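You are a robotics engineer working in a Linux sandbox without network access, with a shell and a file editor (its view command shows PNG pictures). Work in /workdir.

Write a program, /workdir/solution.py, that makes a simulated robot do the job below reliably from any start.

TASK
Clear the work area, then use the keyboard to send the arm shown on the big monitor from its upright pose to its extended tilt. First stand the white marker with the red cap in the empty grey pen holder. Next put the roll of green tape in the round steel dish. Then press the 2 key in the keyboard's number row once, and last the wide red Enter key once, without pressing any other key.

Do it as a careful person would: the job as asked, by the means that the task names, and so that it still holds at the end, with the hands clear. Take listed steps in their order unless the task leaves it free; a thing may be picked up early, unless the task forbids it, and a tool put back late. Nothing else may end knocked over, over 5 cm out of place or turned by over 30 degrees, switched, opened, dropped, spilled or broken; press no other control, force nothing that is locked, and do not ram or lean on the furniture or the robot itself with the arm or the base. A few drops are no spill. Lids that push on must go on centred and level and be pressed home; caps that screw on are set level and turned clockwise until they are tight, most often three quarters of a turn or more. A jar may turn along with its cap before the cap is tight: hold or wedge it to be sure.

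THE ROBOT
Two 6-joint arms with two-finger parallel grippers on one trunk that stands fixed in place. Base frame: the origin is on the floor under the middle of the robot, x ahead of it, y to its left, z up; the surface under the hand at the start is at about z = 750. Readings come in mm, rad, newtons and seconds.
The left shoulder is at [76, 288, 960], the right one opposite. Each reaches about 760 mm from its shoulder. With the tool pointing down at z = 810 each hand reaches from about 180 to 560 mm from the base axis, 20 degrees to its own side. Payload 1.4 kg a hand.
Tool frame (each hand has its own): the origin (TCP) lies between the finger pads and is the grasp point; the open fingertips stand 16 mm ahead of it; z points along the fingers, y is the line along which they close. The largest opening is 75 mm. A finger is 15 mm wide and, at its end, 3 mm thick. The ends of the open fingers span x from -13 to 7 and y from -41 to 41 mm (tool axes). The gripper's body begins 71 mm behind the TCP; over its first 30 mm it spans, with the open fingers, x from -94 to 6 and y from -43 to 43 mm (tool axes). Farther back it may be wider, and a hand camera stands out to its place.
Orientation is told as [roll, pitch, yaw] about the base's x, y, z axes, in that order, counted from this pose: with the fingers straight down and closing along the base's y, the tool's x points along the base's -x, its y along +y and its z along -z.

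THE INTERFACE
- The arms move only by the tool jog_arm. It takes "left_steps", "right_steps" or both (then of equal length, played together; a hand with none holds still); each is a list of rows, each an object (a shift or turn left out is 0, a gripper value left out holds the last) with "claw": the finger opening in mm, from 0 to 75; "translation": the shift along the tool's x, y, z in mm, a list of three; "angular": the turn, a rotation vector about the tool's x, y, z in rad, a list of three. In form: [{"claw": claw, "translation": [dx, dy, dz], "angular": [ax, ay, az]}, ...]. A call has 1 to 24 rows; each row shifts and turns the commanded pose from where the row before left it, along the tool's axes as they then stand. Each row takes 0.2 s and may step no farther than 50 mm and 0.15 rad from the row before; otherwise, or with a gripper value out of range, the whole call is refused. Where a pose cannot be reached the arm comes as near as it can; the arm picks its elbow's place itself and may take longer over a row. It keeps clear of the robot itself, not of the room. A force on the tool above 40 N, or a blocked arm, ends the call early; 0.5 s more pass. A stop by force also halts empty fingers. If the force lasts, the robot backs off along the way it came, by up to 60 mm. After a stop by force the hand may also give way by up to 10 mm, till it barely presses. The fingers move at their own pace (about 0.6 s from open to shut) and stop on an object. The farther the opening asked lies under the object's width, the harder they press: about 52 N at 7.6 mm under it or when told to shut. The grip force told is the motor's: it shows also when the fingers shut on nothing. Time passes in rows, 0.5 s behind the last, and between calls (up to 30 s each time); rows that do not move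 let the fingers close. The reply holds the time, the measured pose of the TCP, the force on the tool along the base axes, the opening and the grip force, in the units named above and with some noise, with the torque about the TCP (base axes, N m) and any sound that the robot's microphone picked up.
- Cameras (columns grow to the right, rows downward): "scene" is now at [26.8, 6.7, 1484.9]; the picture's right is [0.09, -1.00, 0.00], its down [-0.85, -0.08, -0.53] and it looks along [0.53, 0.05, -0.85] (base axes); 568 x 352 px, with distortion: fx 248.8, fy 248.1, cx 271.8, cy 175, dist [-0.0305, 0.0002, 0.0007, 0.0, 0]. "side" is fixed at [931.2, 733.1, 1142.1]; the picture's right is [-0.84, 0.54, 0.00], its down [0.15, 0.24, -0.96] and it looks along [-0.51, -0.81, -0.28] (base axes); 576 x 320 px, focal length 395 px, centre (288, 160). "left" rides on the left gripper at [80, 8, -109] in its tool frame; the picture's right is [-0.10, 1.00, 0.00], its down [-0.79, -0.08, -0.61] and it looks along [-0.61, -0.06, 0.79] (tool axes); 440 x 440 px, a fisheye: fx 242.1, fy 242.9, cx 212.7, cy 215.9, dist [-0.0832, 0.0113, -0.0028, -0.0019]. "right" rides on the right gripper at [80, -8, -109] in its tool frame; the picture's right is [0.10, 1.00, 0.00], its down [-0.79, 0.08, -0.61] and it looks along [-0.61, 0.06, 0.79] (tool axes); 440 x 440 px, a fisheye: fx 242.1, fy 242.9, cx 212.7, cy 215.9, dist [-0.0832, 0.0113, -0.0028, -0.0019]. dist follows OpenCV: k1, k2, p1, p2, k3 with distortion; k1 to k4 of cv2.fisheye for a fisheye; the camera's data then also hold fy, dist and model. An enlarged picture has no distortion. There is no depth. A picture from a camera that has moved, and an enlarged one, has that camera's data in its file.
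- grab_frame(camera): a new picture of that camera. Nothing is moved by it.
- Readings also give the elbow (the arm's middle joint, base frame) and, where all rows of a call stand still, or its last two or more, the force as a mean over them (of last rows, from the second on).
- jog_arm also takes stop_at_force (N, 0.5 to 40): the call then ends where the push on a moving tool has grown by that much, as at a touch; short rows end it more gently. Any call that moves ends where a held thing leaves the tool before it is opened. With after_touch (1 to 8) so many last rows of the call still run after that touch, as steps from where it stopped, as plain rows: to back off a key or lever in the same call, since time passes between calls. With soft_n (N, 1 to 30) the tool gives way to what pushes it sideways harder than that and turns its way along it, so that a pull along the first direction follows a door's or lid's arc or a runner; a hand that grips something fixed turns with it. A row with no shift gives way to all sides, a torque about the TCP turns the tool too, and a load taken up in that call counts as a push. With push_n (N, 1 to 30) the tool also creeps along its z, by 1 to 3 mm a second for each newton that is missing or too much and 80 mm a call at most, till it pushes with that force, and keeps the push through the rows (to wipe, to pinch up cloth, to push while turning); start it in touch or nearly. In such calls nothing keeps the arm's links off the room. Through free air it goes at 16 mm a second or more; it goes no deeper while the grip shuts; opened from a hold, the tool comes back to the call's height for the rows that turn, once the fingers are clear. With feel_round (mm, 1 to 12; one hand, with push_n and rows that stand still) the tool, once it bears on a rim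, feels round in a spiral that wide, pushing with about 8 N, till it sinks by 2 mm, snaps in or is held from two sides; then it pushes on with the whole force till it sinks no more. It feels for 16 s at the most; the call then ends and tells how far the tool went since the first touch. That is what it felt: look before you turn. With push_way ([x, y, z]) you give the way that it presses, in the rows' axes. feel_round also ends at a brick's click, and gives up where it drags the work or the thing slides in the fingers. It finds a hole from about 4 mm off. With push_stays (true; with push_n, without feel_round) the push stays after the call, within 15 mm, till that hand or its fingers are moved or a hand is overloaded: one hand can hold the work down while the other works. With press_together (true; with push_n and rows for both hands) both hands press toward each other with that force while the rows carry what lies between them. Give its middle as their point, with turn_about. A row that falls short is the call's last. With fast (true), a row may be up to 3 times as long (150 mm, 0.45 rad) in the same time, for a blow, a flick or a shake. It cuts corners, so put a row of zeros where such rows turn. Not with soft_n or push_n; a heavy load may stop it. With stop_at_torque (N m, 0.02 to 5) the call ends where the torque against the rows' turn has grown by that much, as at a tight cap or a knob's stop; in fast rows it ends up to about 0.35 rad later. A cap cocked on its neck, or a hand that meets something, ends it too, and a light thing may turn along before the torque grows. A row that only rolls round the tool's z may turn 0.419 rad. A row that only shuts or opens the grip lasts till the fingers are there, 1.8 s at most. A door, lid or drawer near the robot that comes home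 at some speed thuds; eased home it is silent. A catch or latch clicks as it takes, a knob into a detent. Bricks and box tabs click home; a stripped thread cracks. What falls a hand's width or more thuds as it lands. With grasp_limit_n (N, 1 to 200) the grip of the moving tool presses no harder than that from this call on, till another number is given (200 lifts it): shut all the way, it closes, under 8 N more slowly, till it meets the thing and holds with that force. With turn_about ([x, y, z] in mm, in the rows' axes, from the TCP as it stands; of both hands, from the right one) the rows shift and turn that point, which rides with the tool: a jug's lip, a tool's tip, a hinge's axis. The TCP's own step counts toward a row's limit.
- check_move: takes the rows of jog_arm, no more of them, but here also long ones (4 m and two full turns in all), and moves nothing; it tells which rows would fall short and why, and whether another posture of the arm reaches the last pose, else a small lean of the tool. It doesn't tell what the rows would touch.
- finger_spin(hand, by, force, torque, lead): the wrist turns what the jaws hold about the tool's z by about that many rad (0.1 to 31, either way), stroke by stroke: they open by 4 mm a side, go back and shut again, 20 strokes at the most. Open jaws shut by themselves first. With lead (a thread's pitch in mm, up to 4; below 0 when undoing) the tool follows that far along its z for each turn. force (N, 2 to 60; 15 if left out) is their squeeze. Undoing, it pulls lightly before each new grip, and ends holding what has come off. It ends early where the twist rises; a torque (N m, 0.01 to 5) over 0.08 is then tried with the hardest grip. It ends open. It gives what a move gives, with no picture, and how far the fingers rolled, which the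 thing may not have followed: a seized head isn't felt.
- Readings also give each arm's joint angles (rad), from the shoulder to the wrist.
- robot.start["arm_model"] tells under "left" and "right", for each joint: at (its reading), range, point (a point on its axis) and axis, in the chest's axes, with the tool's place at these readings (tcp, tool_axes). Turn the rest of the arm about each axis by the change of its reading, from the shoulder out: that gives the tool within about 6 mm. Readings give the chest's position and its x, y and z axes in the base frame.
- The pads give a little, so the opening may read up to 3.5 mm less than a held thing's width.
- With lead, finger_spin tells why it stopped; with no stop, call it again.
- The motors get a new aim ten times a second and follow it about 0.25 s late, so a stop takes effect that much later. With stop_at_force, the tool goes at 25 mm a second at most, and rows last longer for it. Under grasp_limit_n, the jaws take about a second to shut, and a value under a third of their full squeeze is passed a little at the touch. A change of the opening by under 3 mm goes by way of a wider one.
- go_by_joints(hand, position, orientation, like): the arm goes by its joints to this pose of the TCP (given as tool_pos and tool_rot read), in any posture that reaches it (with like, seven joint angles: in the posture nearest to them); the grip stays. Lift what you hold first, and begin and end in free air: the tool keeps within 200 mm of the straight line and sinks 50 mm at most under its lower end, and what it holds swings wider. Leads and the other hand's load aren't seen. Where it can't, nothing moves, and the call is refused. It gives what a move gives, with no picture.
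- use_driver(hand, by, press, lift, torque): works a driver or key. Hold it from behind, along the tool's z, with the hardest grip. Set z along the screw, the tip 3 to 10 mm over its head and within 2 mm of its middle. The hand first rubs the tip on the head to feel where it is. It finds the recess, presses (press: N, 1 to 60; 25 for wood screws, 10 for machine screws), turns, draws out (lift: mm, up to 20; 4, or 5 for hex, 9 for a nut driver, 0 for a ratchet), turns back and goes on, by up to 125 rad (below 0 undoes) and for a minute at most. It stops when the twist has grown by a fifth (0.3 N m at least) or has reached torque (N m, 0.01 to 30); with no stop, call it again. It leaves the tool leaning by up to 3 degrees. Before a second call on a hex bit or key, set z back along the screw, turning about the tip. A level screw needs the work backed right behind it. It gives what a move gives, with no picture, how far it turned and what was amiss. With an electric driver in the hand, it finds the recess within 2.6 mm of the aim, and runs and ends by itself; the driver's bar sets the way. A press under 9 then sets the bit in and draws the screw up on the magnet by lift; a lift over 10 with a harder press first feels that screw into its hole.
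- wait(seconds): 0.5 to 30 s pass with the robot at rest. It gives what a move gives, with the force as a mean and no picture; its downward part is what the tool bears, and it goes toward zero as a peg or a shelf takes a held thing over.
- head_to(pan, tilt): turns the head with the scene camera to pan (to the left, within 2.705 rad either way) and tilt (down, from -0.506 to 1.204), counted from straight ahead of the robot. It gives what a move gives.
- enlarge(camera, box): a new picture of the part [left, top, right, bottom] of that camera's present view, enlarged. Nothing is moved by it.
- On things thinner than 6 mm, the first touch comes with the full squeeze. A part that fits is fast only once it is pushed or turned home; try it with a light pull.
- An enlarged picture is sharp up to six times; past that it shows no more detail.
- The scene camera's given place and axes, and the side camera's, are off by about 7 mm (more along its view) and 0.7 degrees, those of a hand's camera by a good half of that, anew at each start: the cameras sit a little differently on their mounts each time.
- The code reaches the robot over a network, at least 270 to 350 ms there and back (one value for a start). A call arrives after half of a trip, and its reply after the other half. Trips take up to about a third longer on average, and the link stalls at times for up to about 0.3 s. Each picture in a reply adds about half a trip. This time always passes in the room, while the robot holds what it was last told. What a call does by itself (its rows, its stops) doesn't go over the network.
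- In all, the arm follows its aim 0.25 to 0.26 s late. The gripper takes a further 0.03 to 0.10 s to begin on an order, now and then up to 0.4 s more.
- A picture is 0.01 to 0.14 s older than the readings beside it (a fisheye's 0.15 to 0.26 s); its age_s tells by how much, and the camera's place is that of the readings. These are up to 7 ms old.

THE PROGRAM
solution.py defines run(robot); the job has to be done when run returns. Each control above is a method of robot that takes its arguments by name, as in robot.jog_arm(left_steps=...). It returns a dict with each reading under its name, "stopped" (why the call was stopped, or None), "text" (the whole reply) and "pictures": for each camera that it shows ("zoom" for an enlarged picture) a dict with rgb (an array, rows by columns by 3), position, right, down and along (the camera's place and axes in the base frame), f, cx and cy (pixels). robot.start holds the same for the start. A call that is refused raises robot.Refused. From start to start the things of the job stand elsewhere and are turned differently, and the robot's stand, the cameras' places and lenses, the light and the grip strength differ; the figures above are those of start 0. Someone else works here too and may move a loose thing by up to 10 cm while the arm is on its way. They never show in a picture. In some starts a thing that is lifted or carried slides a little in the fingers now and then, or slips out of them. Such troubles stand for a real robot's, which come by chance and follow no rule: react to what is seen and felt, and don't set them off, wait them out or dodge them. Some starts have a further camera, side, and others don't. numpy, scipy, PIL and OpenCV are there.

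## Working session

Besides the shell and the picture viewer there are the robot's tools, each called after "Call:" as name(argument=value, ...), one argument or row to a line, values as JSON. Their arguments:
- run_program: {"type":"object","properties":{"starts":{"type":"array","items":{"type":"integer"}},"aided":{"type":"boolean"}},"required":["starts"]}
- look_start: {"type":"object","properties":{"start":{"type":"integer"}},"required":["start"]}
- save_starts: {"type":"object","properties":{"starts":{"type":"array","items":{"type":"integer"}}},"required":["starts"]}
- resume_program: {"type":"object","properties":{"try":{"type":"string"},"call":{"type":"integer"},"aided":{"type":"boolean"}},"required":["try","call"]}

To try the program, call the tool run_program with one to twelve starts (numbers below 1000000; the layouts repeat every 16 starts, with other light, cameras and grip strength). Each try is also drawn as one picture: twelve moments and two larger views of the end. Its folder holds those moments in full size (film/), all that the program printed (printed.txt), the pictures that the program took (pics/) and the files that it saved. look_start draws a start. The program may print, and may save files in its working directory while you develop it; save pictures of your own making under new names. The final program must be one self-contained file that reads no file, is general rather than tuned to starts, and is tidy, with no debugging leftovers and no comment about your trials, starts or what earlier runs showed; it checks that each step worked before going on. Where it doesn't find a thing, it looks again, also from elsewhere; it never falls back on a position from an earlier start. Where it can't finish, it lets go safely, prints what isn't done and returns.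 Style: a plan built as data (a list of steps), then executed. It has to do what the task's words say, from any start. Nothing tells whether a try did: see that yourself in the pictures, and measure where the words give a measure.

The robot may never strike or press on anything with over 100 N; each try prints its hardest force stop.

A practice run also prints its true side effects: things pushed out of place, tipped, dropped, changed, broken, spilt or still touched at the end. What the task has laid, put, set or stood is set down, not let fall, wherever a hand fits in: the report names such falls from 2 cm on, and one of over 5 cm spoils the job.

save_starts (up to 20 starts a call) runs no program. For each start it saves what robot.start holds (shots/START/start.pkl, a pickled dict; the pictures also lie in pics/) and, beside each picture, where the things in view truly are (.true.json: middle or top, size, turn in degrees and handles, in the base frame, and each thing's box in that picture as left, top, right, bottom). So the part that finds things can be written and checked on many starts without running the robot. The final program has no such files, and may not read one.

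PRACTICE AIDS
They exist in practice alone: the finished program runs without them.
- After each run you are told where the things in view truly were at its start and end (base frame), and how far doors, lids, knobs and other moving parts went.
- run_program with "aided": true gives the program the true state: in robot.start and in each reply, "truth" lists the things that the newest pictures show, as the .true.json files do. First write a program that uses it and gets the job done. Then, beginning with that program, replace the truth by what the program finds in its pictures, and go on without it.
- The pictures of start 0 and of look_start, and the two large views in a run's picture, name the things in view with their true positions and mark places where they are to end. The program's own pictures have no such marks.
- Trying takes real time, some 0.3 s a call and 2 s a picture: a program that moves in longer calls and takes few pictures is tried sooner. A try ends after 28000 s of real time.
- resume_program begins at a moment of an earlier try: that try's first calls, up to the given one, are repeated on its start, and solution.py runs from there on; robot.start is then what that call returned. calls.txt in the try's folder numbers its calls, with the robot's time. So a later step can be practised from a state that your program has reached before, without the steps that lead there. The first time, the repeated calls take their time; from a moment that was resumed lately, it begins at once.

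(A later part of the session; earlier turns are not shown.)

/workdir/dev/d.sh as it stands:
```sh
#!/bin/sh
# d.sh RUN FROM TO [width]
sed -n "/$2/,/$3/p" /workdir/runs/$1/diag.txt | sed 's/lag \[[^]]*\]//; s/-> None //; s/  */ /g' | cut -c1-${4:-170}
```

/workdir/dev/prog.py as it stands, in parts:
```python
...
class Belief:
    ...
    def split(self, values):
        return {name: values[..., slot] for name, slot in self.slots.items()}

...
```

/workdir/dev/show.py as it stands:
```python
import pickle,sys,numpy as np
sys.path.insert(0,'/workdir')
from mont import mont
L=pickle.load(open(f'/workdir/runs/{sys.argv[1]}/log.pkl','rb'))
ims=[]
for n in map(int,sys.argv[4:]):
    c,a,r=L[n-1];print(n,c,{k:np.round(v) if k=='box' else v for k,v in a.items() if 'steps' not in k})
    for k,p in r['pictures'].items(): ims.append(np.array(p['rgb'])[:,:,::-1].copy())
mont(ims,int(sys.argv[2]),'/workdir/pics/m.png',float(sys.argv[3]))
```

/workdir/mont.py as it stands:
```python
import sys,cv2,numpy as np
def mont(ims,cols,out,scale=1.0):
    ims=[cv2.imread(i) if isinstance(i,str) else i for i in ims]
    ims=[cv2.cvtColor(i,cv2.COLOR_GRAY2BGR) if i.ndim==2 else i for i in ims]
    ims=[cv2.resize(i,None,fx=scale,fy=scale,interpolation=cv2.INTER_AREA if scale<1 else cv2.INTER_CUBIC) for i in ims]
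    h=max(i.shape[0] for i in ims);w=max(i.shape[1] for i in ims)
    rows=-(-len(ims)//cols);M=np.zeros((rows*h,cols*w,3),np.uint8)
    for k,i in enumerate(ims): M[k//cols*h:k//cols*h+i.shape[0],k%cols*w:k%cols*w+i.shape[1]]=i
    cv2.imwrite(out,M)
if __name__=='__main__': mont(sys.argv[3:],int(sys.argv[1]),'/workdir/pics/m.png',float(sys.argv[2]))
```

View /workdir/pics/m.png

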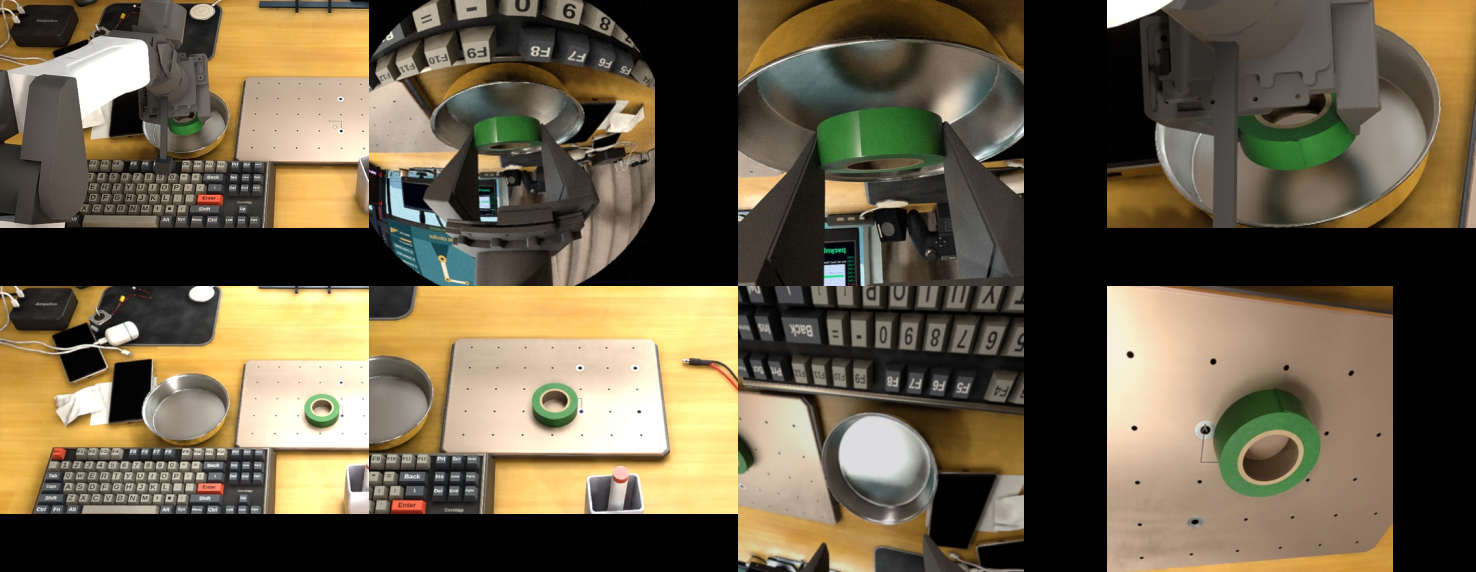

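Call:
run_program(
  starts=[18,28,30,31,33,34],
  aided=true,
)

```text
start 18: the program ran to its end; ended at 422 s after 254 calls; force stops 0; side effects: none; picture: runs/011_start18/film.png
truly, at the start (base frame, mm): marker pen middle [528.0, -340.0, 759.0], turned -47.0 degrees; pen holder middle [509.0, -90.0, 797.0], turned -75.0 degrees; insulating tape middle [646.0, 3.0, 775.0], turned -90.0 degrees; steel parts dish middle [645.0, 240.0, 771.0], turned -90.0 degrees; two key middle [521.0, 396.0, 786.0], slid to -0.0 (shut 0.0, open 4.0); enter key middle [483.0, 180.0, 783.0], slid to -0.0 (shut 0.0, open 4.0); bolt middle [350.0, -520.0, 759.0], turned -10.0 degrees; bolt middle [340.0, -555.0, 759.0], turned 7.0 degrees; nut middle [425.0, -515.0, 754.0], turned -90.0 degrees; run switch middle [417.0, -611.0, 794.0], turned to -22.0 degrees (shut -22.0, open 22.0); nut middle [435.0, -545.0, 754.0], turned -70.0 degrees; washer middle [470.0, -520.0, 751.0], turned -90.0 degrees; washer middle [490.0, -550.0, 751.0], turned -90.0 degrees; motor test jig middle [435.0, -660.0, 780.0], turned -90.0 degrees; test disc middle [435.0, -700.0, 822.0], turned to -0.0 degrees (shut 0.0, open 360.0); supply lead middle [620.0, -531.0, 753.0]
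truly, at the end (base frame, mm): marker pen middle [511.0, -95.0, 821.0], turned 90.0 degrees; pen holder middle [509.0, -90.0, 797.0], turned -75.0 degrees; insulating tape middle [642.0, 240.0, 773.0], turned -75.0 degrees; steel parts dish middle [645.0, 240.0, 771.0], turned -90.0 degrees; two key middle [521.0, 396.0, 786.0], slid to -0.0 (shut 0.0, open 4.0); enter key middle [483.0, 180.0, 783.0], slid to -0.0 (shut 0.0, open 4.0); bolt middle [340.0, -555.0, 759.0], turned 7.0 degrees; bolt middle [350.0, -520.0, 759.0], turned -10.0 degrees; nut middle [425.0, -515.0, 754.0], turned -90.0 degrees; nut middle [435.0, -545.0, 754.0], turned -70.0 degrees; ctrl key middle [445.0, 432.0, 780.0], slid to -0.0 (shut 0.0, open 4.0); test disc middle [435.0, -700.0, 822.0], turned to -0.0 degrees (shut 0.0, open 360.0); function key middle [445.0, 408.0, 780.0], slid to -0.0 (shut 0.0, open 4.0); motor test jig middle [435.0, -660.0, 780.0], turned -90.0 degrees; shift key middle [464.0, 422.0, 782.0], slid to -0.0 (shut 0.0, open 4.0); alt key middle [445.0, 384.0, 780.0], slid to -0.0 (shut 0.0, open 4.0)
truly, parts that move: two key slides from 0 (shut) to 4 (open) mm: -0 at the start, -0 to -0 on the way, -0 at the end; enter key slides from 0 (shut) to 4 (open) mm: -0 at the start, -0 to -0 on the way, -0 at the end; run switch turns from -22 (shut) to 22 (open) degrees: -22 at the start, -22 to -22 on the way, -22 at the end; test disc turns from 0 (shut) to 360 (open) degrees: -0 at the start, -0 to -0 on the way, -0 at the end; ctrl key slides from 0 (shut) to 4 (open) mm: -0 at the start, -0 to -0 on the way, -0 at the end; function key slides from 0 (shut) to 4 (open) mm: -0 at the start, -0 to -0 on the way, -0 at the end; shift key slides from 0 (shut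) to 4 (open) mm: -0 at the start, -0 to -0 on the way, -0 at the end; alt key slides from 0 (shut) to 4 (open) mm: -0 at the start, -0 to -0 on the way, -0 at the end
Done: find the things and calibrate the arms
Done: stand the marker in the pen holder
Done: put the tape in the dish
Done: press the 2 key
Not done: press the Enter key
cpu 39s calls 255 rss 380MB

start 28: the program ran to its end; ended at 358 s after 215 calls; force stops 0; side effects: none; picture: runs/011_start28/film.png
truly, at the start (base frame, mm): marker pen middle [470.0, -180.0, 759.0], turned 91.0 degrees; pen holder middle [417.0, -64.0, 797.0], turned 94.0 degrees; insulating tape middle [596.0, 3.0, 775.0], turned -90.0 degrees; steel parts dish middle [595.0, 240.0, 771.0], turned -90.0 degrees; enter key middle [433.0, 180.0, 783.0], slid to -0.0 (shut 0.0, open 4.0); nut middle [375.0, -515.0, 754.0], turned -90.0 degrees; washer middle [420.0, -520.0, 751.0], turned -90.0 degrees; bolt middle [300.0, -520.0, 759.0], turned -10.0 degrees; nut middle [385.0, -545.0, 754.0], turned -70.0 degrees; system key middle [395.0, 218.0, 780.0], slid to -0.0 (shut 0.0, open 4.0); menu key middle [395.0, 194.0, 780.0], slid to -0.0 (shut 0.0, open 4.0); right alt key middle [395.0, 241.0, 780.0], slid to -0.0 (shut 0.0, open 4.0); right ctrl key middle [395.0, 170.0, 780.0], slid to -0.0 (shut 0.0, open 4.0); washer middle [440.0, -550.0, 751.0], turned -90.0 degrees; left arrow key middle [395.0, 144.0, 780.0], slid to -0.0 (shut 0.0, open 4.0); slash key middle [414.0, 220.0, 781.0], slid to -0.0 (shut 0.0, open 4.0)
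truly, at the end (base frame, mm): marker pen middle [418.0, -65.0, 821.0], turned 67.0 degrees; pen holder middle [417.0, -64.0, 797.0], turned 94.0 degrees; insulating tape middle [592.0, 240.0, 773.0], turned -70.0 degrees; steel parts dish middle [595.0, 240.0, 771.0], turned -90.0 degrees; two key middle [471.0, 396.0, 786.0], slid to -0.0 (shut 0.0, open 4.0); enter key middle [433.0, 180.0, 783.0], slid to -0.0 (shut 0.0, open 4.0); bolt middle [290.0, -555.0, 759.0], turned 7.0 degrees; bolt middle [300.0, -520.0, 759.0], turned -10.0 degrees; nut middle [375.0, -515.0, 754.0], turned -90.0 degrees; function key middle [395.0, 408.0, 780.0], slid to -0.0 (shut 0.0, open 4.0); nut middle [385.0, -545.0, 754.0], turned -70.0 degrees; shift key middle [414.0, 422.0, 782.0], slid to -0.0 (shut 0.0, open 4.0); alt key middle [395.0, 384.0, 780.0], slid to -0.0 (shut 0.0, open 4.0); test disc middle [385.0, -700.0, 822.0], turned to -0.0 degrees (shut 0.0, open 360.0); letter z key middle [414.0, 391.0, 781.0], slid to -0.0 (shut 0.0, open 4.0); caps lock key middle [433.0, 427.0, 783.0], slid to -0.0 (shut 0.0, open 4.0)
truly, parts that move: enter key slides from 0 (shut) to 4 (open) mm: -0 at the start, -0 to -0 on the way, -0 at the end; system key slides from 0 (shut) to 4 (open) mm: -0 at the start, -0 to -0 on the way, -0 at the end; menu key slides from 0 (shut) to 4 (open) mm: -0 at the start, -0 to -0 on the way, -0 at the end; right alt key slides from 0 (shut) to 4 (open) mm: -0 at the start, -0 to -0 on the way, -0 at the end; right ctrl key slides from 0 (shut) to 4 (open) mm: -0 at the start, -0 to -0 on the way, -0 at the end; left arrow key slides from 0 (shut) to 4 (open) mm: -0 at the start, -0 to -0 on the way, -0 at the end; slash key slides from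 0 (shut) to 4 (open) mm: -0 at the start, -0 to -0 on the way, -0 at the end; ctrl key slides from 0 (shut) to 4 (open) mm: -0 at the start, -0 to -0 on the way, -0 at the end
Done: find the things and calibrate the arms
Done: stand the marker in the pen holder
Done: put the tape in the dish
Done: press the 2 key
Done: press the Enter key
cpu 32s calls 216 rss 434MB

start 30: the program ran to its end; ended at 373 s after 212 calls; force stops 0; side effects: none; picture: runs/011_start30/film.png
truly, at the start (base frame, mm): marker pen middle [394.0, -325.0, 759.0], turned -60.0 degrees; pen holder middle [530.0, -293.0, 797.0], turned -15.0 degrees; insulating tape middle [646.0, -47.0, 775.0], turned -90.0 degrees; steel parts dish middle [645.0, 190.0, 771.0], turned -90.0 degrees; two key middle [521.0, 346.0, 786.0], slid to -0.0 (shut 0.0, open 4.0); enter key middle [483.0, 129.0, 783.0], slid to -0.0 (shut 0.0, open 4.0); bolt middle [350.0, -570.0, 759.0], turned -10.0 degrees; bolt middle [340.0, -605.0, 759.0], turned 7.0 degrees; right ctrl key middle [445.0, 120.0, 780.0], slid to -0.0 (shut 0.0, open 4.0); menu key middle [445.0, 144.0, 780.0], slid to -0.0 (shut 0.0, open 4.0); left arrow key middle [445.0, 94.0, 780.0], slid to -0.0 (shut 0.0, open 4.0); system key middle [445.0, 168.0, 780.0], slid to -0.0 (shut 0.0, open 4.0); down arrow key middle [445.0, 75.0, 780.0], slid to -0.0 (shut 0.0, open 4.0); right alt key middle [445.0, 191.0, 780.0], slid to -0.0 (shut 0.0, open 4.0); right arrow key middle [445.0, 56.0, 780.0], slid to -0.0 (shut 0.0, open 4.0); right shift key middle [464.0, 134.0, 782.0], slid to -0.0 (shut 0.0, open 4.0)
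truly, at the end (base frame, mm): marker pen middle [523.0, -291.0, 821.0], turned 42.0 degrees; pen holder middle [530.0, -293.0, 797.0], turned -15.0 degrees; insulating tape middle [642.0, 189.0, 773.0], turned -80.0 degrees; steel parts dish middle [645.0, 190.0, 771.0], turned -90.0 degrees; two key middle [521.0, 346.0, 786.0], slid to -0.0 (shut 0.0, open 4.0); enter key middle [483.0, 129.0, 783.0], slid to -0.0 (shut 0.0, open 4.0); bolt middle [350.0, -570.0, 759.0], turned -10.0 degrees; bolt middle [340.0, -605.0, 759.0], turned 7.0 degrees; run switch middle [417.0, -661.0, 794.0], turned to -22.0 degrees (shut -22.0, open 22.0); nut middle [425.0, -565.0, 754.0], turned -90.0 degrees; nut middle [435.0, -595.0, 754.0], turned -70.0 degrees; ctrl key middle [445.0, 382.0, 780.0], slid to -0.0 (shut 0.0, open 4.0); function key middle [445.0, 358.0, 780.0], slid to -0.0 (shut 0.0, open 4.0); shift key middle [464.0, 372.0, 782.0], slid to -0.0 (shut 0.0, open 4.0); washer middle [470.0, -570.0, 751.0], turned -90.0 degrees; test disc middle [435.0, -750.0, 822.0], turned to -0.0 degrees (shut 0.0, open 360.0)
truly, parts that move: two key slides from 0 (shut) to 4 (open) mm: -0 at the start, -0 to -0 on the way, -0 at the end; enter key slides from 0 (shut) to 4 (open) mm: -0 at the start, -0 to -0 on the way, -0 at the end; right ctrl key slides from 0 (shut) to 4 (open) mm: -0 at the start, -0 to -0 on the way, -0 at the end; menu key slides from 0 (shut) to 4 (open) mm: -0 at the start, -0 to -0 on the way, -0 at the end; left arrow key slides from 0 (shut) to 4 (open) mm: -0 at the start, -0 to -0 on the way, -0 at the end; system key slides from 0 (shut) to 4 (open) mm: -0 at the start, -0 to -0 on the way, -0 at the end; down arrow key slides from 0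 (shut) to 4 (open) mm: -0 at the start, -0 to -0 on the way, -0 at the end; right alt key slides from 0 (shut) to 4 (open) mm: -0 at the start, -0 to -0 on the way, -0 at the end
Done: find the things and calibrate the arms
Done: stand the marker in the pen holder
Done: put the tape in the dish
Done: press the 2 key
Done: press the Enter key
cpu 34s calls 213 rss 421MB

start 31: the program ran to its end; ended at 358 s after 210 calls; force stops 0; side effects: none; picture: runs/011_start31/film.png
truly, at the start (base frame, mm): marker pen middle [488.0, -380.0, 759.0], turned -29.0 degrees; pen holder middle [377.0, -139.0, 797.0], turned -93.0 degrees; insulating tape middle [646.0, -47.0, 775.0], turned -90.0 degrees; steel parts dish middle [645.0, 190.0, 771.0], turned -90.0 degrees; two key middle [521.0, 346.0, 786.0], slid to -0.0 (shut 0.0, open 4.0); enter key middle [483.0, 130.0, 783.0], slid to -0.0 (shut 0.0, open 4.0); nut middle [425.0, -565.0, 754.0], turned -90.0 degrees; bolt middle [350.0, -570.0, 759.0], turned -10.0 degrees; washer middle [470.0, -570.0, 751.0], turned -90.0 degrees; nut middle [435.0, -595.0, 754.0], turned -70.0 degrees; right ctrl key middle [445.0, 120.0, 780.0], slid to -0.0 (shut 0.0, open 4.0); menu key middle [445.0, 144.0, 780.0], slid to -0.0 (shut 0.0, open 4.0); left arrow key middle [445.0, 94.0, 780.0], slid to -0.0 (shut 0.0, open 4.0); down arrow key middle [445.0, 75.0, 780.0], slid to -0.0 (shut 0.0, open 4.0); system key middle [445.0, 168.0, 780.0], slid to -0.0 (shut 0.0, open 4.0); right arrow key middle [445.0, 56.0, 780.0], slid to -0.0 (shut 0.0, open 4.0)
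truly, at the end (base frame, mm): marker pen middle [375.0, -140.0, 821.0], turned 92.0 degrees; pen holder middle [377.0, -139.0, 797.0], turned -93.0 degrees; insulating tape middle [643.0, 190.0, 773.0], turned -80.0 degrees; steel parts dish middle [645.0, 190.0, 771.0], turned -90.0 degrees; enter key middle [483.0, 130.0, 783.0], slid to -0.0 (shut 0.0, open 4.0); bolt middle [350.0, -570.0, 759.0], turned -10.0 degrees; bolt middle [340.0, -605.0, 759.0], turned 7.0 degrees; run switch middle [417.0, -661.0, 794.0], turned to -22.0 degrees (shut -22.0, open 22.0); nut middle [425.0, -565.0, 754.0], turned -90.0 degrees; nut middle [435.0, -595.0, 754.0], turned -70.0 degrees; washer middle [470.0, -570.0, 751.0], turned -90.0 degrees; test disc middle [435.0, -750.0, 822.0], turned to -0.0 degrees (shut 0.0, open 360.0); motor test jig middle [435.0, -710.0, 780.0], turned -90.0 degrees; washer middle [490.0, -600.0, 751.0], turned -90.0 degrees; letter c key middle [464.0, 303.0, 781.0], slid to -0.0 (shut 0.0, open 4.0); letter d key middle [483.0, 313.0, 783.0], slid to -0.0 (shut 0.0, open 4.0)
truly, parts that move: two key slides from 0 (shut) to 4 (open) mm: -0 at the start, -0 to -0 on the way, -0 at the end; enter key slides from 0 (shut) to 4 (open) mm: -0 at the start, -0 to -0 on the way, -0 at the end; right ctrl key slides from 0 (shut) to 4 (open) mm: -0 at the start, -0 to -0 on the way, -0 at the end; menu key slides from 0 (shut) to 4 (open) mm: -0 at the start, -0 to -0 on the way, -0 at the end; left arrow key slides from 0 (shut) to 4 (open) mm: -0 at the start, -0 to -0 on the way, -0 at the end; down arrow key slides from 0 (shut) to 4 (open) mm: -0 at the start, -0 to -0 on the way, -0 at the end; system key slides from 0 (shut) to 4 (open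) mm: -0 at the start, -0 to -0 on the way, -0 at the end; right arrow key slides from 0 (shut) to 4 (open) mm: -0 at the start, -0 to -0 on the way, -0 at the end
Done: find the things and calibrate the arms
Done: stand the marker in the pen holder
Done: put the tape in the dish
Done: press the 2 key
Done: press the Enter key
cpu 39s calls 211 rss 431MB

start 33: the program ran to its end; ended at 346 s after 214 calls; force stops 0; side effects: none; picture: runs/011_start33/film.png
truly, at the start (base frame, mm): marker pen middle [461.0, -404.0, 759.0], turned -37.0 degrees; pen holder middle [357.0, -206.0, 797.0], turned 172.0 degrees; insulating tape middle [646.0, -47.0, 775.0], turned -90.0 degrees; steel parts dish middle [645.0, 190.0, 771.0], turned -90.0 degrees; two key middle [521.0, 346.0, 786.0], slid to -0.0 (shut 0.0, open 4.0); enter key middle [483.0, 130.0, 783.0], slid to -0.0 (shut 0.0, open 4.0); alt key middle [445.0, 334.0, 780.0], slid to -0.0 (shut 0.0, open 4.0); space key middle [445.0, 263.0, 781.0], slid to -0.0 (shut 0.0, open 4.0); letter c key middle [464.0, 303.0, 781.0], slid to -0.0 (shut 0.0, open 4.0); letter v key middle [464.0, 284.0, 781.0], slid to -0.0 (shut 0.0, open 4.0); letter x key middle [464.0, 322.0, 781.0], slid to -0.0 (shut 0.0, open 4.0); function key middle [445.0, 358.0, 780.0], slid to -0.0 (shut 0.0, open 4.0); letter b key middle [464.0, 265.0, 781.0], slid to -0.0 (shut 0.0, open 4.0); letter z key middle [464.0, 341.0, 781.0], slid to -0.0 (shut 0.0, open 4.0); letter f key middle [483.0, 294.0, 783.0], slid to -0.0 (shut 0.0, open 4.0); letter d key middle [483.0, 313.0, 783.0], slid to -0.0 (shut 0.0, open 4.0)
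truly, at the end (base frame, mm): marker pen middle [359.0, -206.0, 821.0], turned -100.0 degrees; pen holder middle [357.0, -206.0, 797.0], turned 172.0 degrees; insulating tape middle [638.0, 190.0, 773.0], turned -75.0 degrees; steel parts dish middle [645.0, 190.0, 771.0], turned -90.0 degrees; two key middle [521.0, 346.0, 786.0], slid to -0.0 (shut 0.0, open 4.0); enter key middle [483.0, 130.0, 783.0], slid to -0.0 (shut 0.0, open 4.0); bolt middle [350.0, -570.0, 759.0], turned -10.0 degrees; bolt middle [340.0, -605.0, 759.0], turned 7.0 degrees; nut middle [425.0, -565.0, 754.0], turned -90.0 degrees; nut middle [435.0, -595.0, 754.0], turned -70.0 degrees; washer middle [470.0, -570.0, 751.0], turned -90.0 degrees; test disc middle [435.0, -750.0, 822.0], turned to -0.0 degrees (shut 0.0, open 360.0); motor test jig middle [435.0, -710.0, 780.0], turned -90.0 degrees; washer middle [490.0, -600.0, 751.0], turned -90.0 degrees; letter s key middle [483.0, 332.0, 783.0], slid to -0.0 (shut 0.0, open 4.0); letter c key middle [464.0, 303.0, 781.0], slid to -0.0 (shut 0.0, open 4.0)
truly, parts that move: two key slides from 0 (shut) to 4 (open) mm: -0 at the start, -0 to -0 on the way, -0 at the end; enter key slides from 0 (shut) to 4 (open) mm: -0 at the start, -0 to -0 on the way, -0 at the end; alt key slides from 0 (shut) to 4 (open) mm: -0 at the start, -0 to -0 on the way, -0 at the end; space key slides from 0 (shut) to 4 (open) mm: -0 at the start, -0 to -0 on the way, -0 at the end; letter c key slides from 0 (shut) to 4 (open) mm: -0 at the start, -0 to -0 on the way, -0 at the end; letter v key slides from 0 (shut) to 4 (open) mm: -0 at the start, -0 to -0 on the way, -0 at the end; letter x key slides from 0 (shut) to 4 (open) mm: -0 at the start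, -0 to -0 on the way, -0 at the end; function key slides from 0 (shut) to 4 (open) mm: -0 at the start, -0 to -0 on the way, -0 at the end
Done: find the things and calibrate the arms
Done: stand the marker in the pen holder
Done: put the tape in the dish
Done: press the 2 key
Done: press the Enter key
cpu 34s calls 215 rss 412MB

start 34: the program ran to its end; ended at 417 s after 254 calls; force stops 0; side effects: none; picture: runs/011_start34/film.png
truly, at the start (base frame, mm): marker pen middle [528.0, -340.0, 759.0], turned -47.0 degrees; pen holder middle [509.0, -90.0, 797.0], turned -75.0 degrees; insulating tape middle [646.0, 3.0, 775.0], turned -90.0 degrees; steel parts dish middle [645.0, 240.0, 771.0], turned -90.0 degrees; two key middle [521.0, 396.0, 786.0], slid to -0.0 (shut 0.0, open 4.0); enter key middle [483.0, 180.0, 783.0], slid to -0.0 (shut 0.0, open 4.0); bolt middle [350.0, -520.0, 759.0], turned -10.0 degrees; bolt middle [340.0, -555.0, 759.0], turned 7.0 degrees; nut middle [425.0, -515.0, 754.0], turned -90.0 degrees; run switch middle [417.0, -611.0, 794.0], turned to -22.0 degrees (shut -22.0, open 22.0); nut middle [435.0, -545.0, 754.0], turned -70.0 degrees; washer middle [470.0, -520.0, 751.0], turned -90.0 degrees; washer middle [490.0, -550.0, 751.0], turned -90.0 degrees; motor test jig middle [435.0, -660.0, 780.0], turned -90.0 degrees; test disc middle [435.0, -700.0, 822.0], turned to -0.0 degrees (shut 0.0, open 360.0); supply lead middle [620.0, -531.0, 753.0]
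truly, at the end (base frame, mm): marker pen middle [507.0, -93.0, 821.0], turned 90.0 degrees; pen holder middle [509.0, -90.0, 797.0], turned -75.0 degrees; insulating tape middle [643.0, 241.0, 773.0], turned -74.0 degrees; steel parts dish middle [645.0, 240.0, 771.0], turned -90.0 degrees; two key middle [521.0, 396.0, 786.0], slid to -0.0 (shut 0.0, open 4.0); enter key middle [483.0, 180.0, 783.0], slid to -0.0 (shut 0.0, open 4.0); bolt middle [340.0, -555.0, 759.0], turned 7.0 degrees; bolt middle [350.0, -520.0, 759.0], turned -10.0 degrees; run switch middle [417.0, -611.0, 794.0], turned to -22.0 degrees (shut -22.0, open 22.0); nut middle [425.0, -515.0, 754.0], turned -90.0 degrees; nut middle [435.0, -545.0, 754.0], turned -70.0 degrees; test disc middle [435.0, -700.0, 822.0], turned to -0.0 degrees (shut 0.0, open 360.0); motor test jig middle [435.0, -660.0, 780.0], turned -90.0 degrees; washer middle [470.0, -520.0, 751.0], turned -90.0 degrees; letter x key middle [464.0, 372.0, 781.0], slid to -0.0 (shut 0.0, open 4.0); washer middle [490.0, -550.0, 751.0], turned -90.0 degrees
truly, parts that move: two key slides from 0 (shut) to 4 (open) mm: -0 at the start, -0 to -0 on the way, -0 at the end; enter key slides from 0 (shut) to 4 (open) mm: -0 at the start, -0 to -0 on the way, -0 at the end; run switch turns from -22 (shut) to 22 (open) degrees: -22 at the start, -22 to -22 on the way, -22 at the end; test disc turns from 0 (shut) to 360 (open) degrees: -0 at the start, -0 to -0 on the way, -0 at the end; ctrl key slides from 0 (shut) to 4 (open) mm: -0 at the start, -0 to -0 on the way, -0 at the end; function key slides from 0 (shut) to 4 (open) mm: -0 at the start, -0 to -0 on the way, -0 at the end; shift key slides from 0 (shut) to 4 (open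) mm: -0 at the start, -0 to -0 on the way, -0 at the end; letter h key slides from 0 (shut) to 4 (open) mm: -0 at the start, -0 to -0 on the way, -0 at the end
Done: find the things and calibrate the arms
Done: stand the marker in the pen holder
Done: put the tape in the dish
Done: press the 2 key
Not done: press the Enter key
cpu 40s calls 255 rss 381MB
```

```bash
cd /workdir; cp dev/prog.py solution.py; for s in 18 34; do dev/d.sh 011_start$s "Done: put the tape" "Not done" 130 | grep -v "spot_keyb\|slide" | head -24; done; sed -n '/the monitor/,$p' src/b_vision.py
```

```text
[171 296s] PRINT Done: put the tape in the dish
[174 302s] choose_stance 2 -> (left,[ 0.5 -1.9 808.3]) 
[175 304s] set_fingers left 0 0.0
[176 308s] go left [517.7 391.6 848.3] miss [ 2.5 -2. -1.1] F [-6.3, -0.6, 1.1]
[186 322s] SOUND heard: click
[191 330s] read_monitor -> (2,0.02) 
[191 330s] PRINT Done: press the 2 key
[194 332s] choose_stance Enter -> (left,[215.6 -39.9 804.5]) 
[194 332s] set_fingers left 0 0.0
[195 338s] go left [480.6 176. 844.5] miss [-1.5 -0.3 -3.8] F [3.5, -0.8, 0.7]
[205 352s] SOUND heard: click
[211 363s] read_monitor -> (2,0.01) 
[215 368s] read_monitor -> (2,0.01) 
[219 373s] read_monitor -> (2,0.01) 
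[223 378s] read_monitor -> (2,0.01) 
[227 384s] read_monitor -> (2,0.01) 
[231 389s] read_monitor -> (2,0.01) 
[235 394s] read_monitor -> (2,0.00) 
[239 400s] read_monitor -> (2,0.01) 
[243 405s] read_monitor -> (2,0.01) 
[247 410s] read_monitor -> (2,0.01) 
[251 416s] read_monitor -> (2,0.01) 
[255 421s] read_monitor -> (2,0.01) 
[255 421s] PRINT Not done: press the Enter key
[171 291s] PRINT Done: put the tape in the dish
[174 298s] choose_stance 2 -> (left,[ 0.5 -1.9 808.3]) 
[175 300s] set_fingers left 0 0.0
[176 304s] go left [517.2 393.1 848.3] miss [-0.1 0. -0.1] F [-7.4, -0.9, 0.2]
[186 317s] SOUND heard: click
[191 325s] read_monitor -> (2,0.00) 
[191 325s] PRINT Done: press the 2 key
[194 327s] choose_stance Enter -> (left,[215.6 -39.9 804.5]) 
[194 327s] set_fingers left 0 0.0
[195 333s] go left [480.5 176.6 844.5] miss [-1.3 -2.3 -0.2] F [-3.4, 1.8, 1.8]
[205 347s] SOUND heard: click
[211 358s] read_monitor -> (2,0.01) 
[215 363s] read_monitor -> (2,0.01) 
[219 368s] read_monitor -> (2,0.01) 
[223 373s] read_monitor -> (2,0.01) 
[227 379s] read_monitor -> (2,0.01) 
[231 384s] read_monitor -> (2,0.01) 
[235 389s] read_monitor -> (2,0.01) 
[239 394s] read_monitor -> (2,0.01) 
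[243 400s] read_monitor -> (2,0.01) 
[247 405s] read_monitor -> (2,0.01) 
[251 410s] read_monitor -> (2,0.01) 
[255 415s] read_monitor -> (2,0.01) 
[255 415s] PRINT Not done: press the Enter key
# ---------------------------------------------------------------- the monitor

def warmth(view):
    return view.logs[..., 0] - view.logs[..., 2]


def screen_guesses(view):
    """The pixels in the middle of the bluest areas, best first."""
    score = cv2.GaussianBlur(ramp(warmth(view), -0.3, -0.9), (0, 0), 0.1 * view.focal[0])
    for _ in range(3):
        pixel = cv2.minMaxLoc(score)[3]
        cv2.circle(score, pixel, int(0.25 * view.focal[0]), 0, -1)
        yield np.array(pixel, float)


def yellow_shapes(view):
    """The rings and the bars that are yellow on a blue ground, as (area, middle), largest first."""
    yellow, blue = (warmth(view) > 0.3).astype(np.uint8), warmth(view) < -0.3
    rings, bars = [], []
    for outline in cv2.findContours(yellow, cv2.RETR_LIST, cv2.CHAIN_APPROX_NONE)[0]:
        area = -cv2.contourArea(outline, oriented=True)
        if area < (0.012 * view.focal[0]) ** 2:
            continue
        shape = cv2.drawContours(np.zeros_like(yellow), [outline], 0, 1, -1)
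        around = cv2.dilate(shape, None, iterations=5) > cv2.dilate(shape, None, iterations=2)
        middle, sides, _ = cv2.minAreaRect(outline)
        if blue[around].mean() > 0.45 and area > 0.65 * np.prod(sides):
            (rings if max(sides) < 1.7 * min(sides) else bars).append((area, middle))
    return sorted(rings, reverse=True), sorted(bars, reverse=True)


class Screen(NamedTuple):
    button: int  # the number of the lit one, 0 for none
    lean: float  # of the shown arm


def read_screen(view, keyboard):
    """What the monitor shows; None if its arm is not in the picture."""
    def on_screen(pixel):
        across, ahead, up = view.rays(pixel) @ keyboard[:3, :3]
        return np.array([across, up]) / ahead

    rings, bars = yellow_shapes(view)
    if len(rings) < 2 or rings[1][0] < 0.6 * rings[0][0]:
        return None
    foot, elbow = sorted((on_screen(middle) for _, middle in rings[:2]), key=lambda place: place[1])
    link = elbow - foot
    buttons = [on_screen(middle) for area, middle in bars if area > 2 * rings[0][0]]
    lit = round(2 + ((foot[1] - buttons[0][1]) / norm(link) + 0.79) / 0.36) if buttons else 0
    return Screen(lit, abs(np.arctan2(*link)))
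```

```bash
cd /workdir; dev/d.sh 011_start18 "choose_stance Enter" "read_monitor" 230;  python dev/show.py 011_start18 3 1.0 191 211 255 198 201 204; cp pics/m.png pics/m18.png;  python dev/show.py 011_start34 3 1.0 191 211 255 198 201 204
```

```text
[194 332s] choose_stance Enter -> (left,[215.6 -39.9 804.5]) 
[194 332s] set_fingers left 0 0.0
[195 338s] go left [480.6 176. 844.5] miss [-1.5 -0.3 -3.8] F [3.5, -0.8, 0.7]
[196 340s] slide left [480.6 176. 844.5] miss [-1. -0.1 -2.8] F [0.1, -0.3, -1.8]
[198 341s] spot_keyboard left -> True kb [521.8 391.3 -90.4] j [-0.8 0.3 0.4 -0.7 -1.1 2.3] root [-0.8 -4. 5.5] m [-0.5 -5.1 3.5 0.5 0. -0.1] play [ 1.8 0.8 -0.1 -0.8 0. 1.6]
[199 344s] slide left [480.5 176. 824.5] miss [-0. -0.6 0.8] F [1.4, -0.8, 1.7]
[201 345s] spot_keyboard left -> True kb [521.7 391.3 -90.4] j [-0.7 0.3 0.5 -0.7 -1.1 2.3] root [-0.6 -4.1 5.2] m [-0.5 -5.1 3.5 0.5 0. -0.2] play [ 1.7 0.3 -0.2 -0.6 -0.4 1.7]
[202 347s] slide left [480.3 175.9 812.5] miss [0.5 1. 0.8] F [0.8, 0.6, 1.0]
[204 349s] spot_keyboard left -> True kb [521.7 391.3 -90.4] j [-0.7 0.2 0.4 -0.7 -1.1 2.4] root [-0.6 -4.2 4.9] m [-0.6 -5.2 3.5 0.5 0. -0.2] play [-0.4 0.1 -0.4 -0.5 -0.2 1.3]
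[205 352s] SOUND heard: click
[206 354s] slide left [478.5 175.7 910.1] miss [-2.7 1.2 -2.8] F [-0.6, -0.6, -1.9]
[211 363s] read_monitor -> (2,0.01) 
191 enlarge {'camera': 'scene', 'box': array([150., 123., 366., 257.])}
211 enlarge {'camera': 'scene', 'box': array([150., 123., 366., 257.])}
255 enlarge {'camera': 'scene', 'box': array([150., 123., 366., 257.])}
198 grab_frame {'camera': 'left'}
201 grab_frame {'camera': 'left'}
204 grab_frame {'camera': 'left'}
191 enlarge {'camera': 'scene', 'box': array([114., 102., 380., 268.])}
211 enlarge {'camera': 'scene', 'box': array([116., 103., 382., 269.])}
255 enlarge {'camera': 'scene', 'box': array([115., 103., 381., 269.])}
198 grab_frame {'camera': 'left'}
201 grab_frame {'camera': 'left'}
204 grab_frame {'camera': 'left'}
```

View /workdir/pics/m18.png

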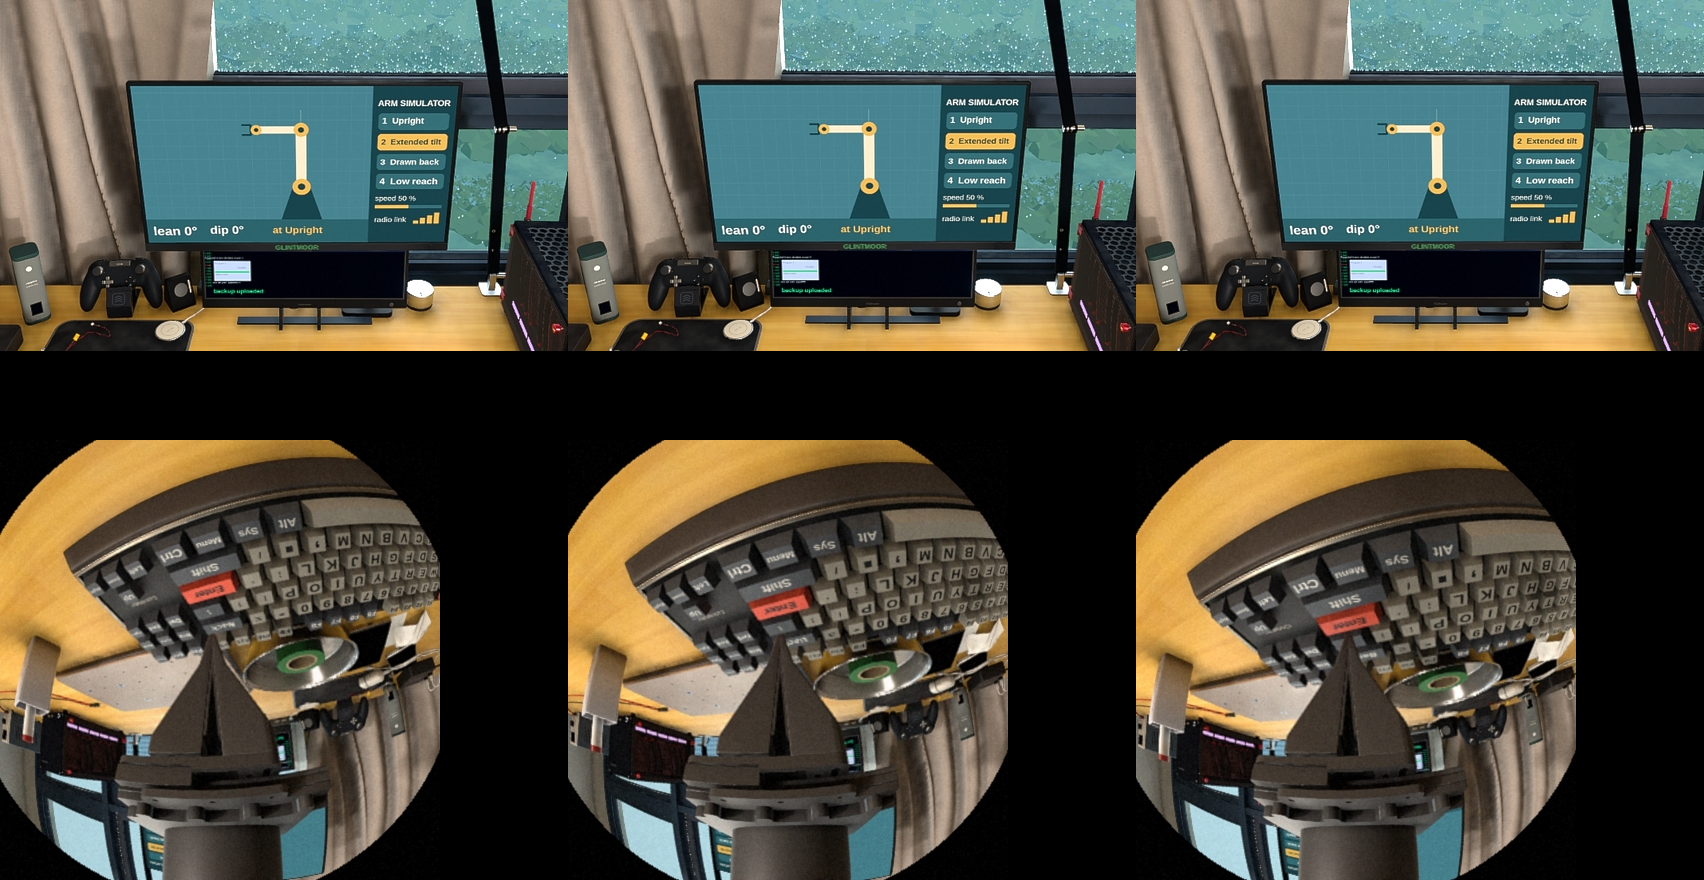

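```bash
cd /workdir; for r in 007_start2 010_start25 011_start34; do dev/d.sh $r "choose_stance Enter" "read_monitor" 130 | tail -5; done; python - <<'E'
import pickle,numpy as np
for run,n in [('011_start18',205),('011_start34',205),('010_start25',195),('011_start18',186)]:
    L=pickle.load(open(f'runs/{run}/log.pkl','rb'))
    c,a,r=L[n-1]
    print(run,c,[np.round(s['translation'],1).tolist() for s in a['left_steps']])
    print([l for l in r['text'].split('\n') if not l.startswith(('right','chest','head'))][:14])
    print([(t['name'],t.get('slid',t)) for t in r['truth'] if t['name'] in('enter key',)])
E
```

```text
[192 317s] slide left [477.1 180.4 812.5] miss [-0.4 0.3 0.3] F [0.6, 0.3, 2.6]
[194 318s] spot_keyboard left -> True kb [516.7 395.9 -90. ] j [ 0.1 0.2 0.7 2.9 -0.7 -0.9] root [ 9.9 -2.4 3. ] m [-3.4 -4.9 -4.5
[195 322s] SOUND heard: click
[196 324s] slide left [477.8 180.6 914.5] miss [-0.3 0.2 -1.8] F [0.4, 0.4, -2.4]
[201 334s] read_monitor -> (2,0.61) 
[202 342s] slide left [480.4 176.6 812.5] miss [ 0.2 -0.2 -0.1] F [1.7, 0.7, 2.0]
[204 344s] spot_keyboard left -> True kb [521.4 392. -90.4] j [-0.7 0.3 0.2 -0.5 -1.1 2.6] root [-1.5 -3.9 5.2] m [ 0.1 0.7 6.3 0.
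[205 347s] SOUND heard: click
[206 349s] slide left [480.3 177.5 913.4] miss [ 0.2 0.5 -1.3] F [0.2, 0.0, -3.5]
[211 358s] read_monitor -> (2,0.01) 
011_start18 jog_arm [[1.7, 2.9, 3.4], [1.6, -2.1, 3.1], [1.4, 0.1, 3.1], [1.4, 0.1, 3.1], [0.1, 0.0, 0.3], [-10.6, -0.8, -16.2], [-3.7, -0.3, -8.3], [-5.3, -0.5, -11.9], [-6.1, -0.5, -13.8]]
['clock: 352.1', 'left_tool_pos: [479.3, 180.4, 838.2]', 'left_tool_rot: [-0.038, -0.428, -0.213]', 'left_contact_force: [1.5, 1.0, -2.1]', 'left_ft_torque: [-0.03, -0.08, 0.02]', 'left_grip_width: 0.0', 'left_grasp_force: 37.2', 'left_joint angles: [0.267, 0.52, 0.0, 1.759, 0.433, 1.555, 0.051]', 'left_elbow: [206.1, 260.1, 1189.0]', "left joints allow a turn about the tool's z of: [2.094, -2.094]", 'heard: click']
[('enter key', {'name': 'enter key', 'centre': [483.0, 180.0, 783.0], 'handles': [[482.0, 180.0, 787.0]], 'moves': 'slides', 'axis': [0.07, 0.0, -1.0], 'now': -0.0, 'shut_open': [0.0, 4.0]})]
011_start34 jog_arm [[2.0, -1.7, 3.0], [1.3, 1.9, 3.1], [1.4, 0.1, 3.1], [1.4, 0.1, 3.1], [0.0, 0.0, 0.3], [-13.2, -1.0, -17.2], [-3.7, -0.3, -8.3], [-5.3, -0.5, -11.9], [-6.1, -0.6, -13.8]]
['clock: 347.1', 'left_tool_pos: [481.0, 179.7, 841.2]', 'left_tool_rot: [-0.044, -0.435, -0.206]', 'left_contact_force: [1.6, -0.3, -2.8]', 'left_ft_torque: [-0.04, -0.08, 0.02]', 'left_grip_width: 0.0', 'left_grasp_force: 40.1', 'left_joint angles: [0.265, 0.517, 0.0, 1.756, 0.435, 1.552, 0.054]', 'left_elbow: [205.0, 260.8, 1190.0]', "left joints allow a turn about the tool's z of: [2.094, -2.094]", 'heard: click']
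[('enter key', {'name': 'enter key', 'centre': [483.0, 180.0, 783.0], 'handles': [[482.0, 180.0, 787.0]], 'moves': 'slides', 'axis': [0.07, 0.0, -1.0], 'now': -0.0, 'shut_open': [0.0, 4.0]})]
010_start25 jog_arm [[1.5, -0.8, 2.9], [1.6, 1.9, 3.0], [1.6, 0.0, 3.0], [1.6, 0.0, 3.0], [0.0, 0.0, 0.3], [-17.4, -0.2, -16.7], [-4.2, -0.1, -8.1], [-6.1, -0.1, -11.6], [-7.0, -0.1, -13.4]]
['clock: 322.2', 'left_tool_pos: [482.0, 174.4, 849.8]', 'left_tool_rot: [-0.009, -0.499, -0.279]', 'left_contact_force: [1.4, 0.8, -1.0]', 'left_ft_torque: [-0.02, -0.04, -0.03]', 'left_grip_width: 0.0', 'left_grasp_force: 39.8', 'left_joint angles: [0.288, 0.466, 0.0, 1.813, 0.363, 1.566, 0.007]', 'left_elbow: [193.0, 261.1, 1196.0]', "left joints allow a turn about the tool's z of: [2.094, -2.094]", 'heard: click']
[('enter key', {'name': 'enter key', 'centre': [483.0, 180.0, 783.0], 'handles': [[482.0, 180.0, 787.0]], 'moves': 'slides', 'axis': [0.07, 0.0, -1.0], 'now': -0.0, 'shut_open': [0.0, 4.0]})]
011_start18 jog_arm [[1.4, 0.8, 2.7], [1.5, -0.8, 3.1], [1.4, 0.1, 3.1], [1.4, 0.1, 3.1], [0.1, 0.0, 0.3], [-14.0, -1.2, -17.7], [-3.7, -0.3, -8.3], [-5.3, -0.4, -11.9], [-6.1, -0.5, -13.8]]
['clock: 322.3', 'left_tool_pos: [520.9, 395.7, 844.4]', 'left_tool_rot: [-0.035, -0.429, 0.309]', 'left_contact_force: [-0.5, -0.3, -2.9]', 'left_ft_torque: [-0.03, -0.09, -0.04]', 'left_grip_width: 0.0', 'left_grasp_force: 36.8', 'left_joint angles: [-0.211, 0.628, 0.0, 1.559, 0.524, 1.576, 0.089]', 'left_elbow: [230.9, 337.0, 1173.0]', "left joints allow a turn about the tool's z of: [2.094, -1.92]", 'heard: click']
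[('enter key', {'name': 'enter key', 'centre': [483.0, 180.0, 783.0], 'handles': [[482.0, 180.0, 787.0]], 'moves': 'slides', 'axis': [0.07, 0.0, -1.0], 'now': -0.0, 'shut_open': [0.0, 4.0]})]
```

View /workdir/runs/011_start34/film.png

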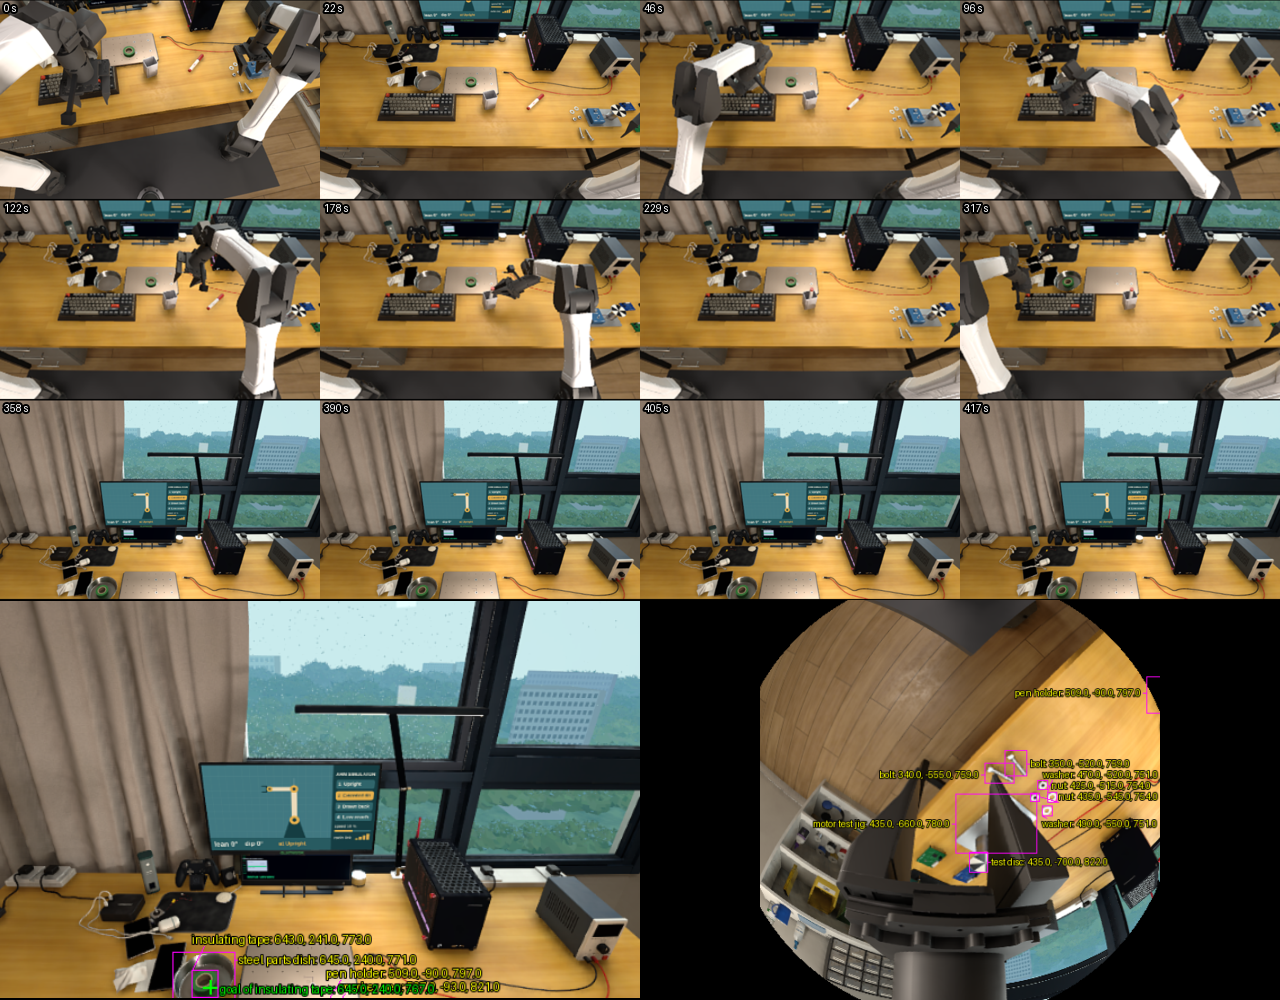

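```bash
cd /workdir; sed -n 202,207p runs/011_start18/calls.txt | cut -c1-120; grep -n "Enter\|SOUND\|read_mon" runs/007_start2/diag.txt | cut -c1-150; cat > solution.py <<'E'
import pickle,numpy as np
def keys(r): return [(t['name'],t['now']) for t in r.get('truth',[]) if 'key' in t['name'] and (abs(t['now'])>0.05 or 'enter' in t['name'])]
def run(robot):
    L=pickle.load(open('/workdir/runs/011_start18/log.pkl','rb'))
    rows=L[204][1]['left_steps']
    for row in rows:
        r=robot.jog_arm(left_steps=[row])
        print(r['left_tool_pos'],r['left_contact_force'],r.get('heard'),keys(r))
    robot.head_to(pan=0,tilt=0.4);robot.wait(seconds=3);robot.enlarge(camera='scene',box=[150,123,366,257])
E
```

```text
202 348.7 s wait
203 349.1 s grab_frame
204 352.1 s jog_arm
205 353.9 s jog_arm
206 358.2 s jog_arm
207 361.0 s wait
129:[202 335s] SOUND heard: click
131:[207 342s] read_monitor -> (2,0.00) 
142:[221 364s] SOUND heard: click
144:[226 372s] read_monitor -> (2,0.59) 
145:[226 372s] PRINT Done: press the Enter key
```

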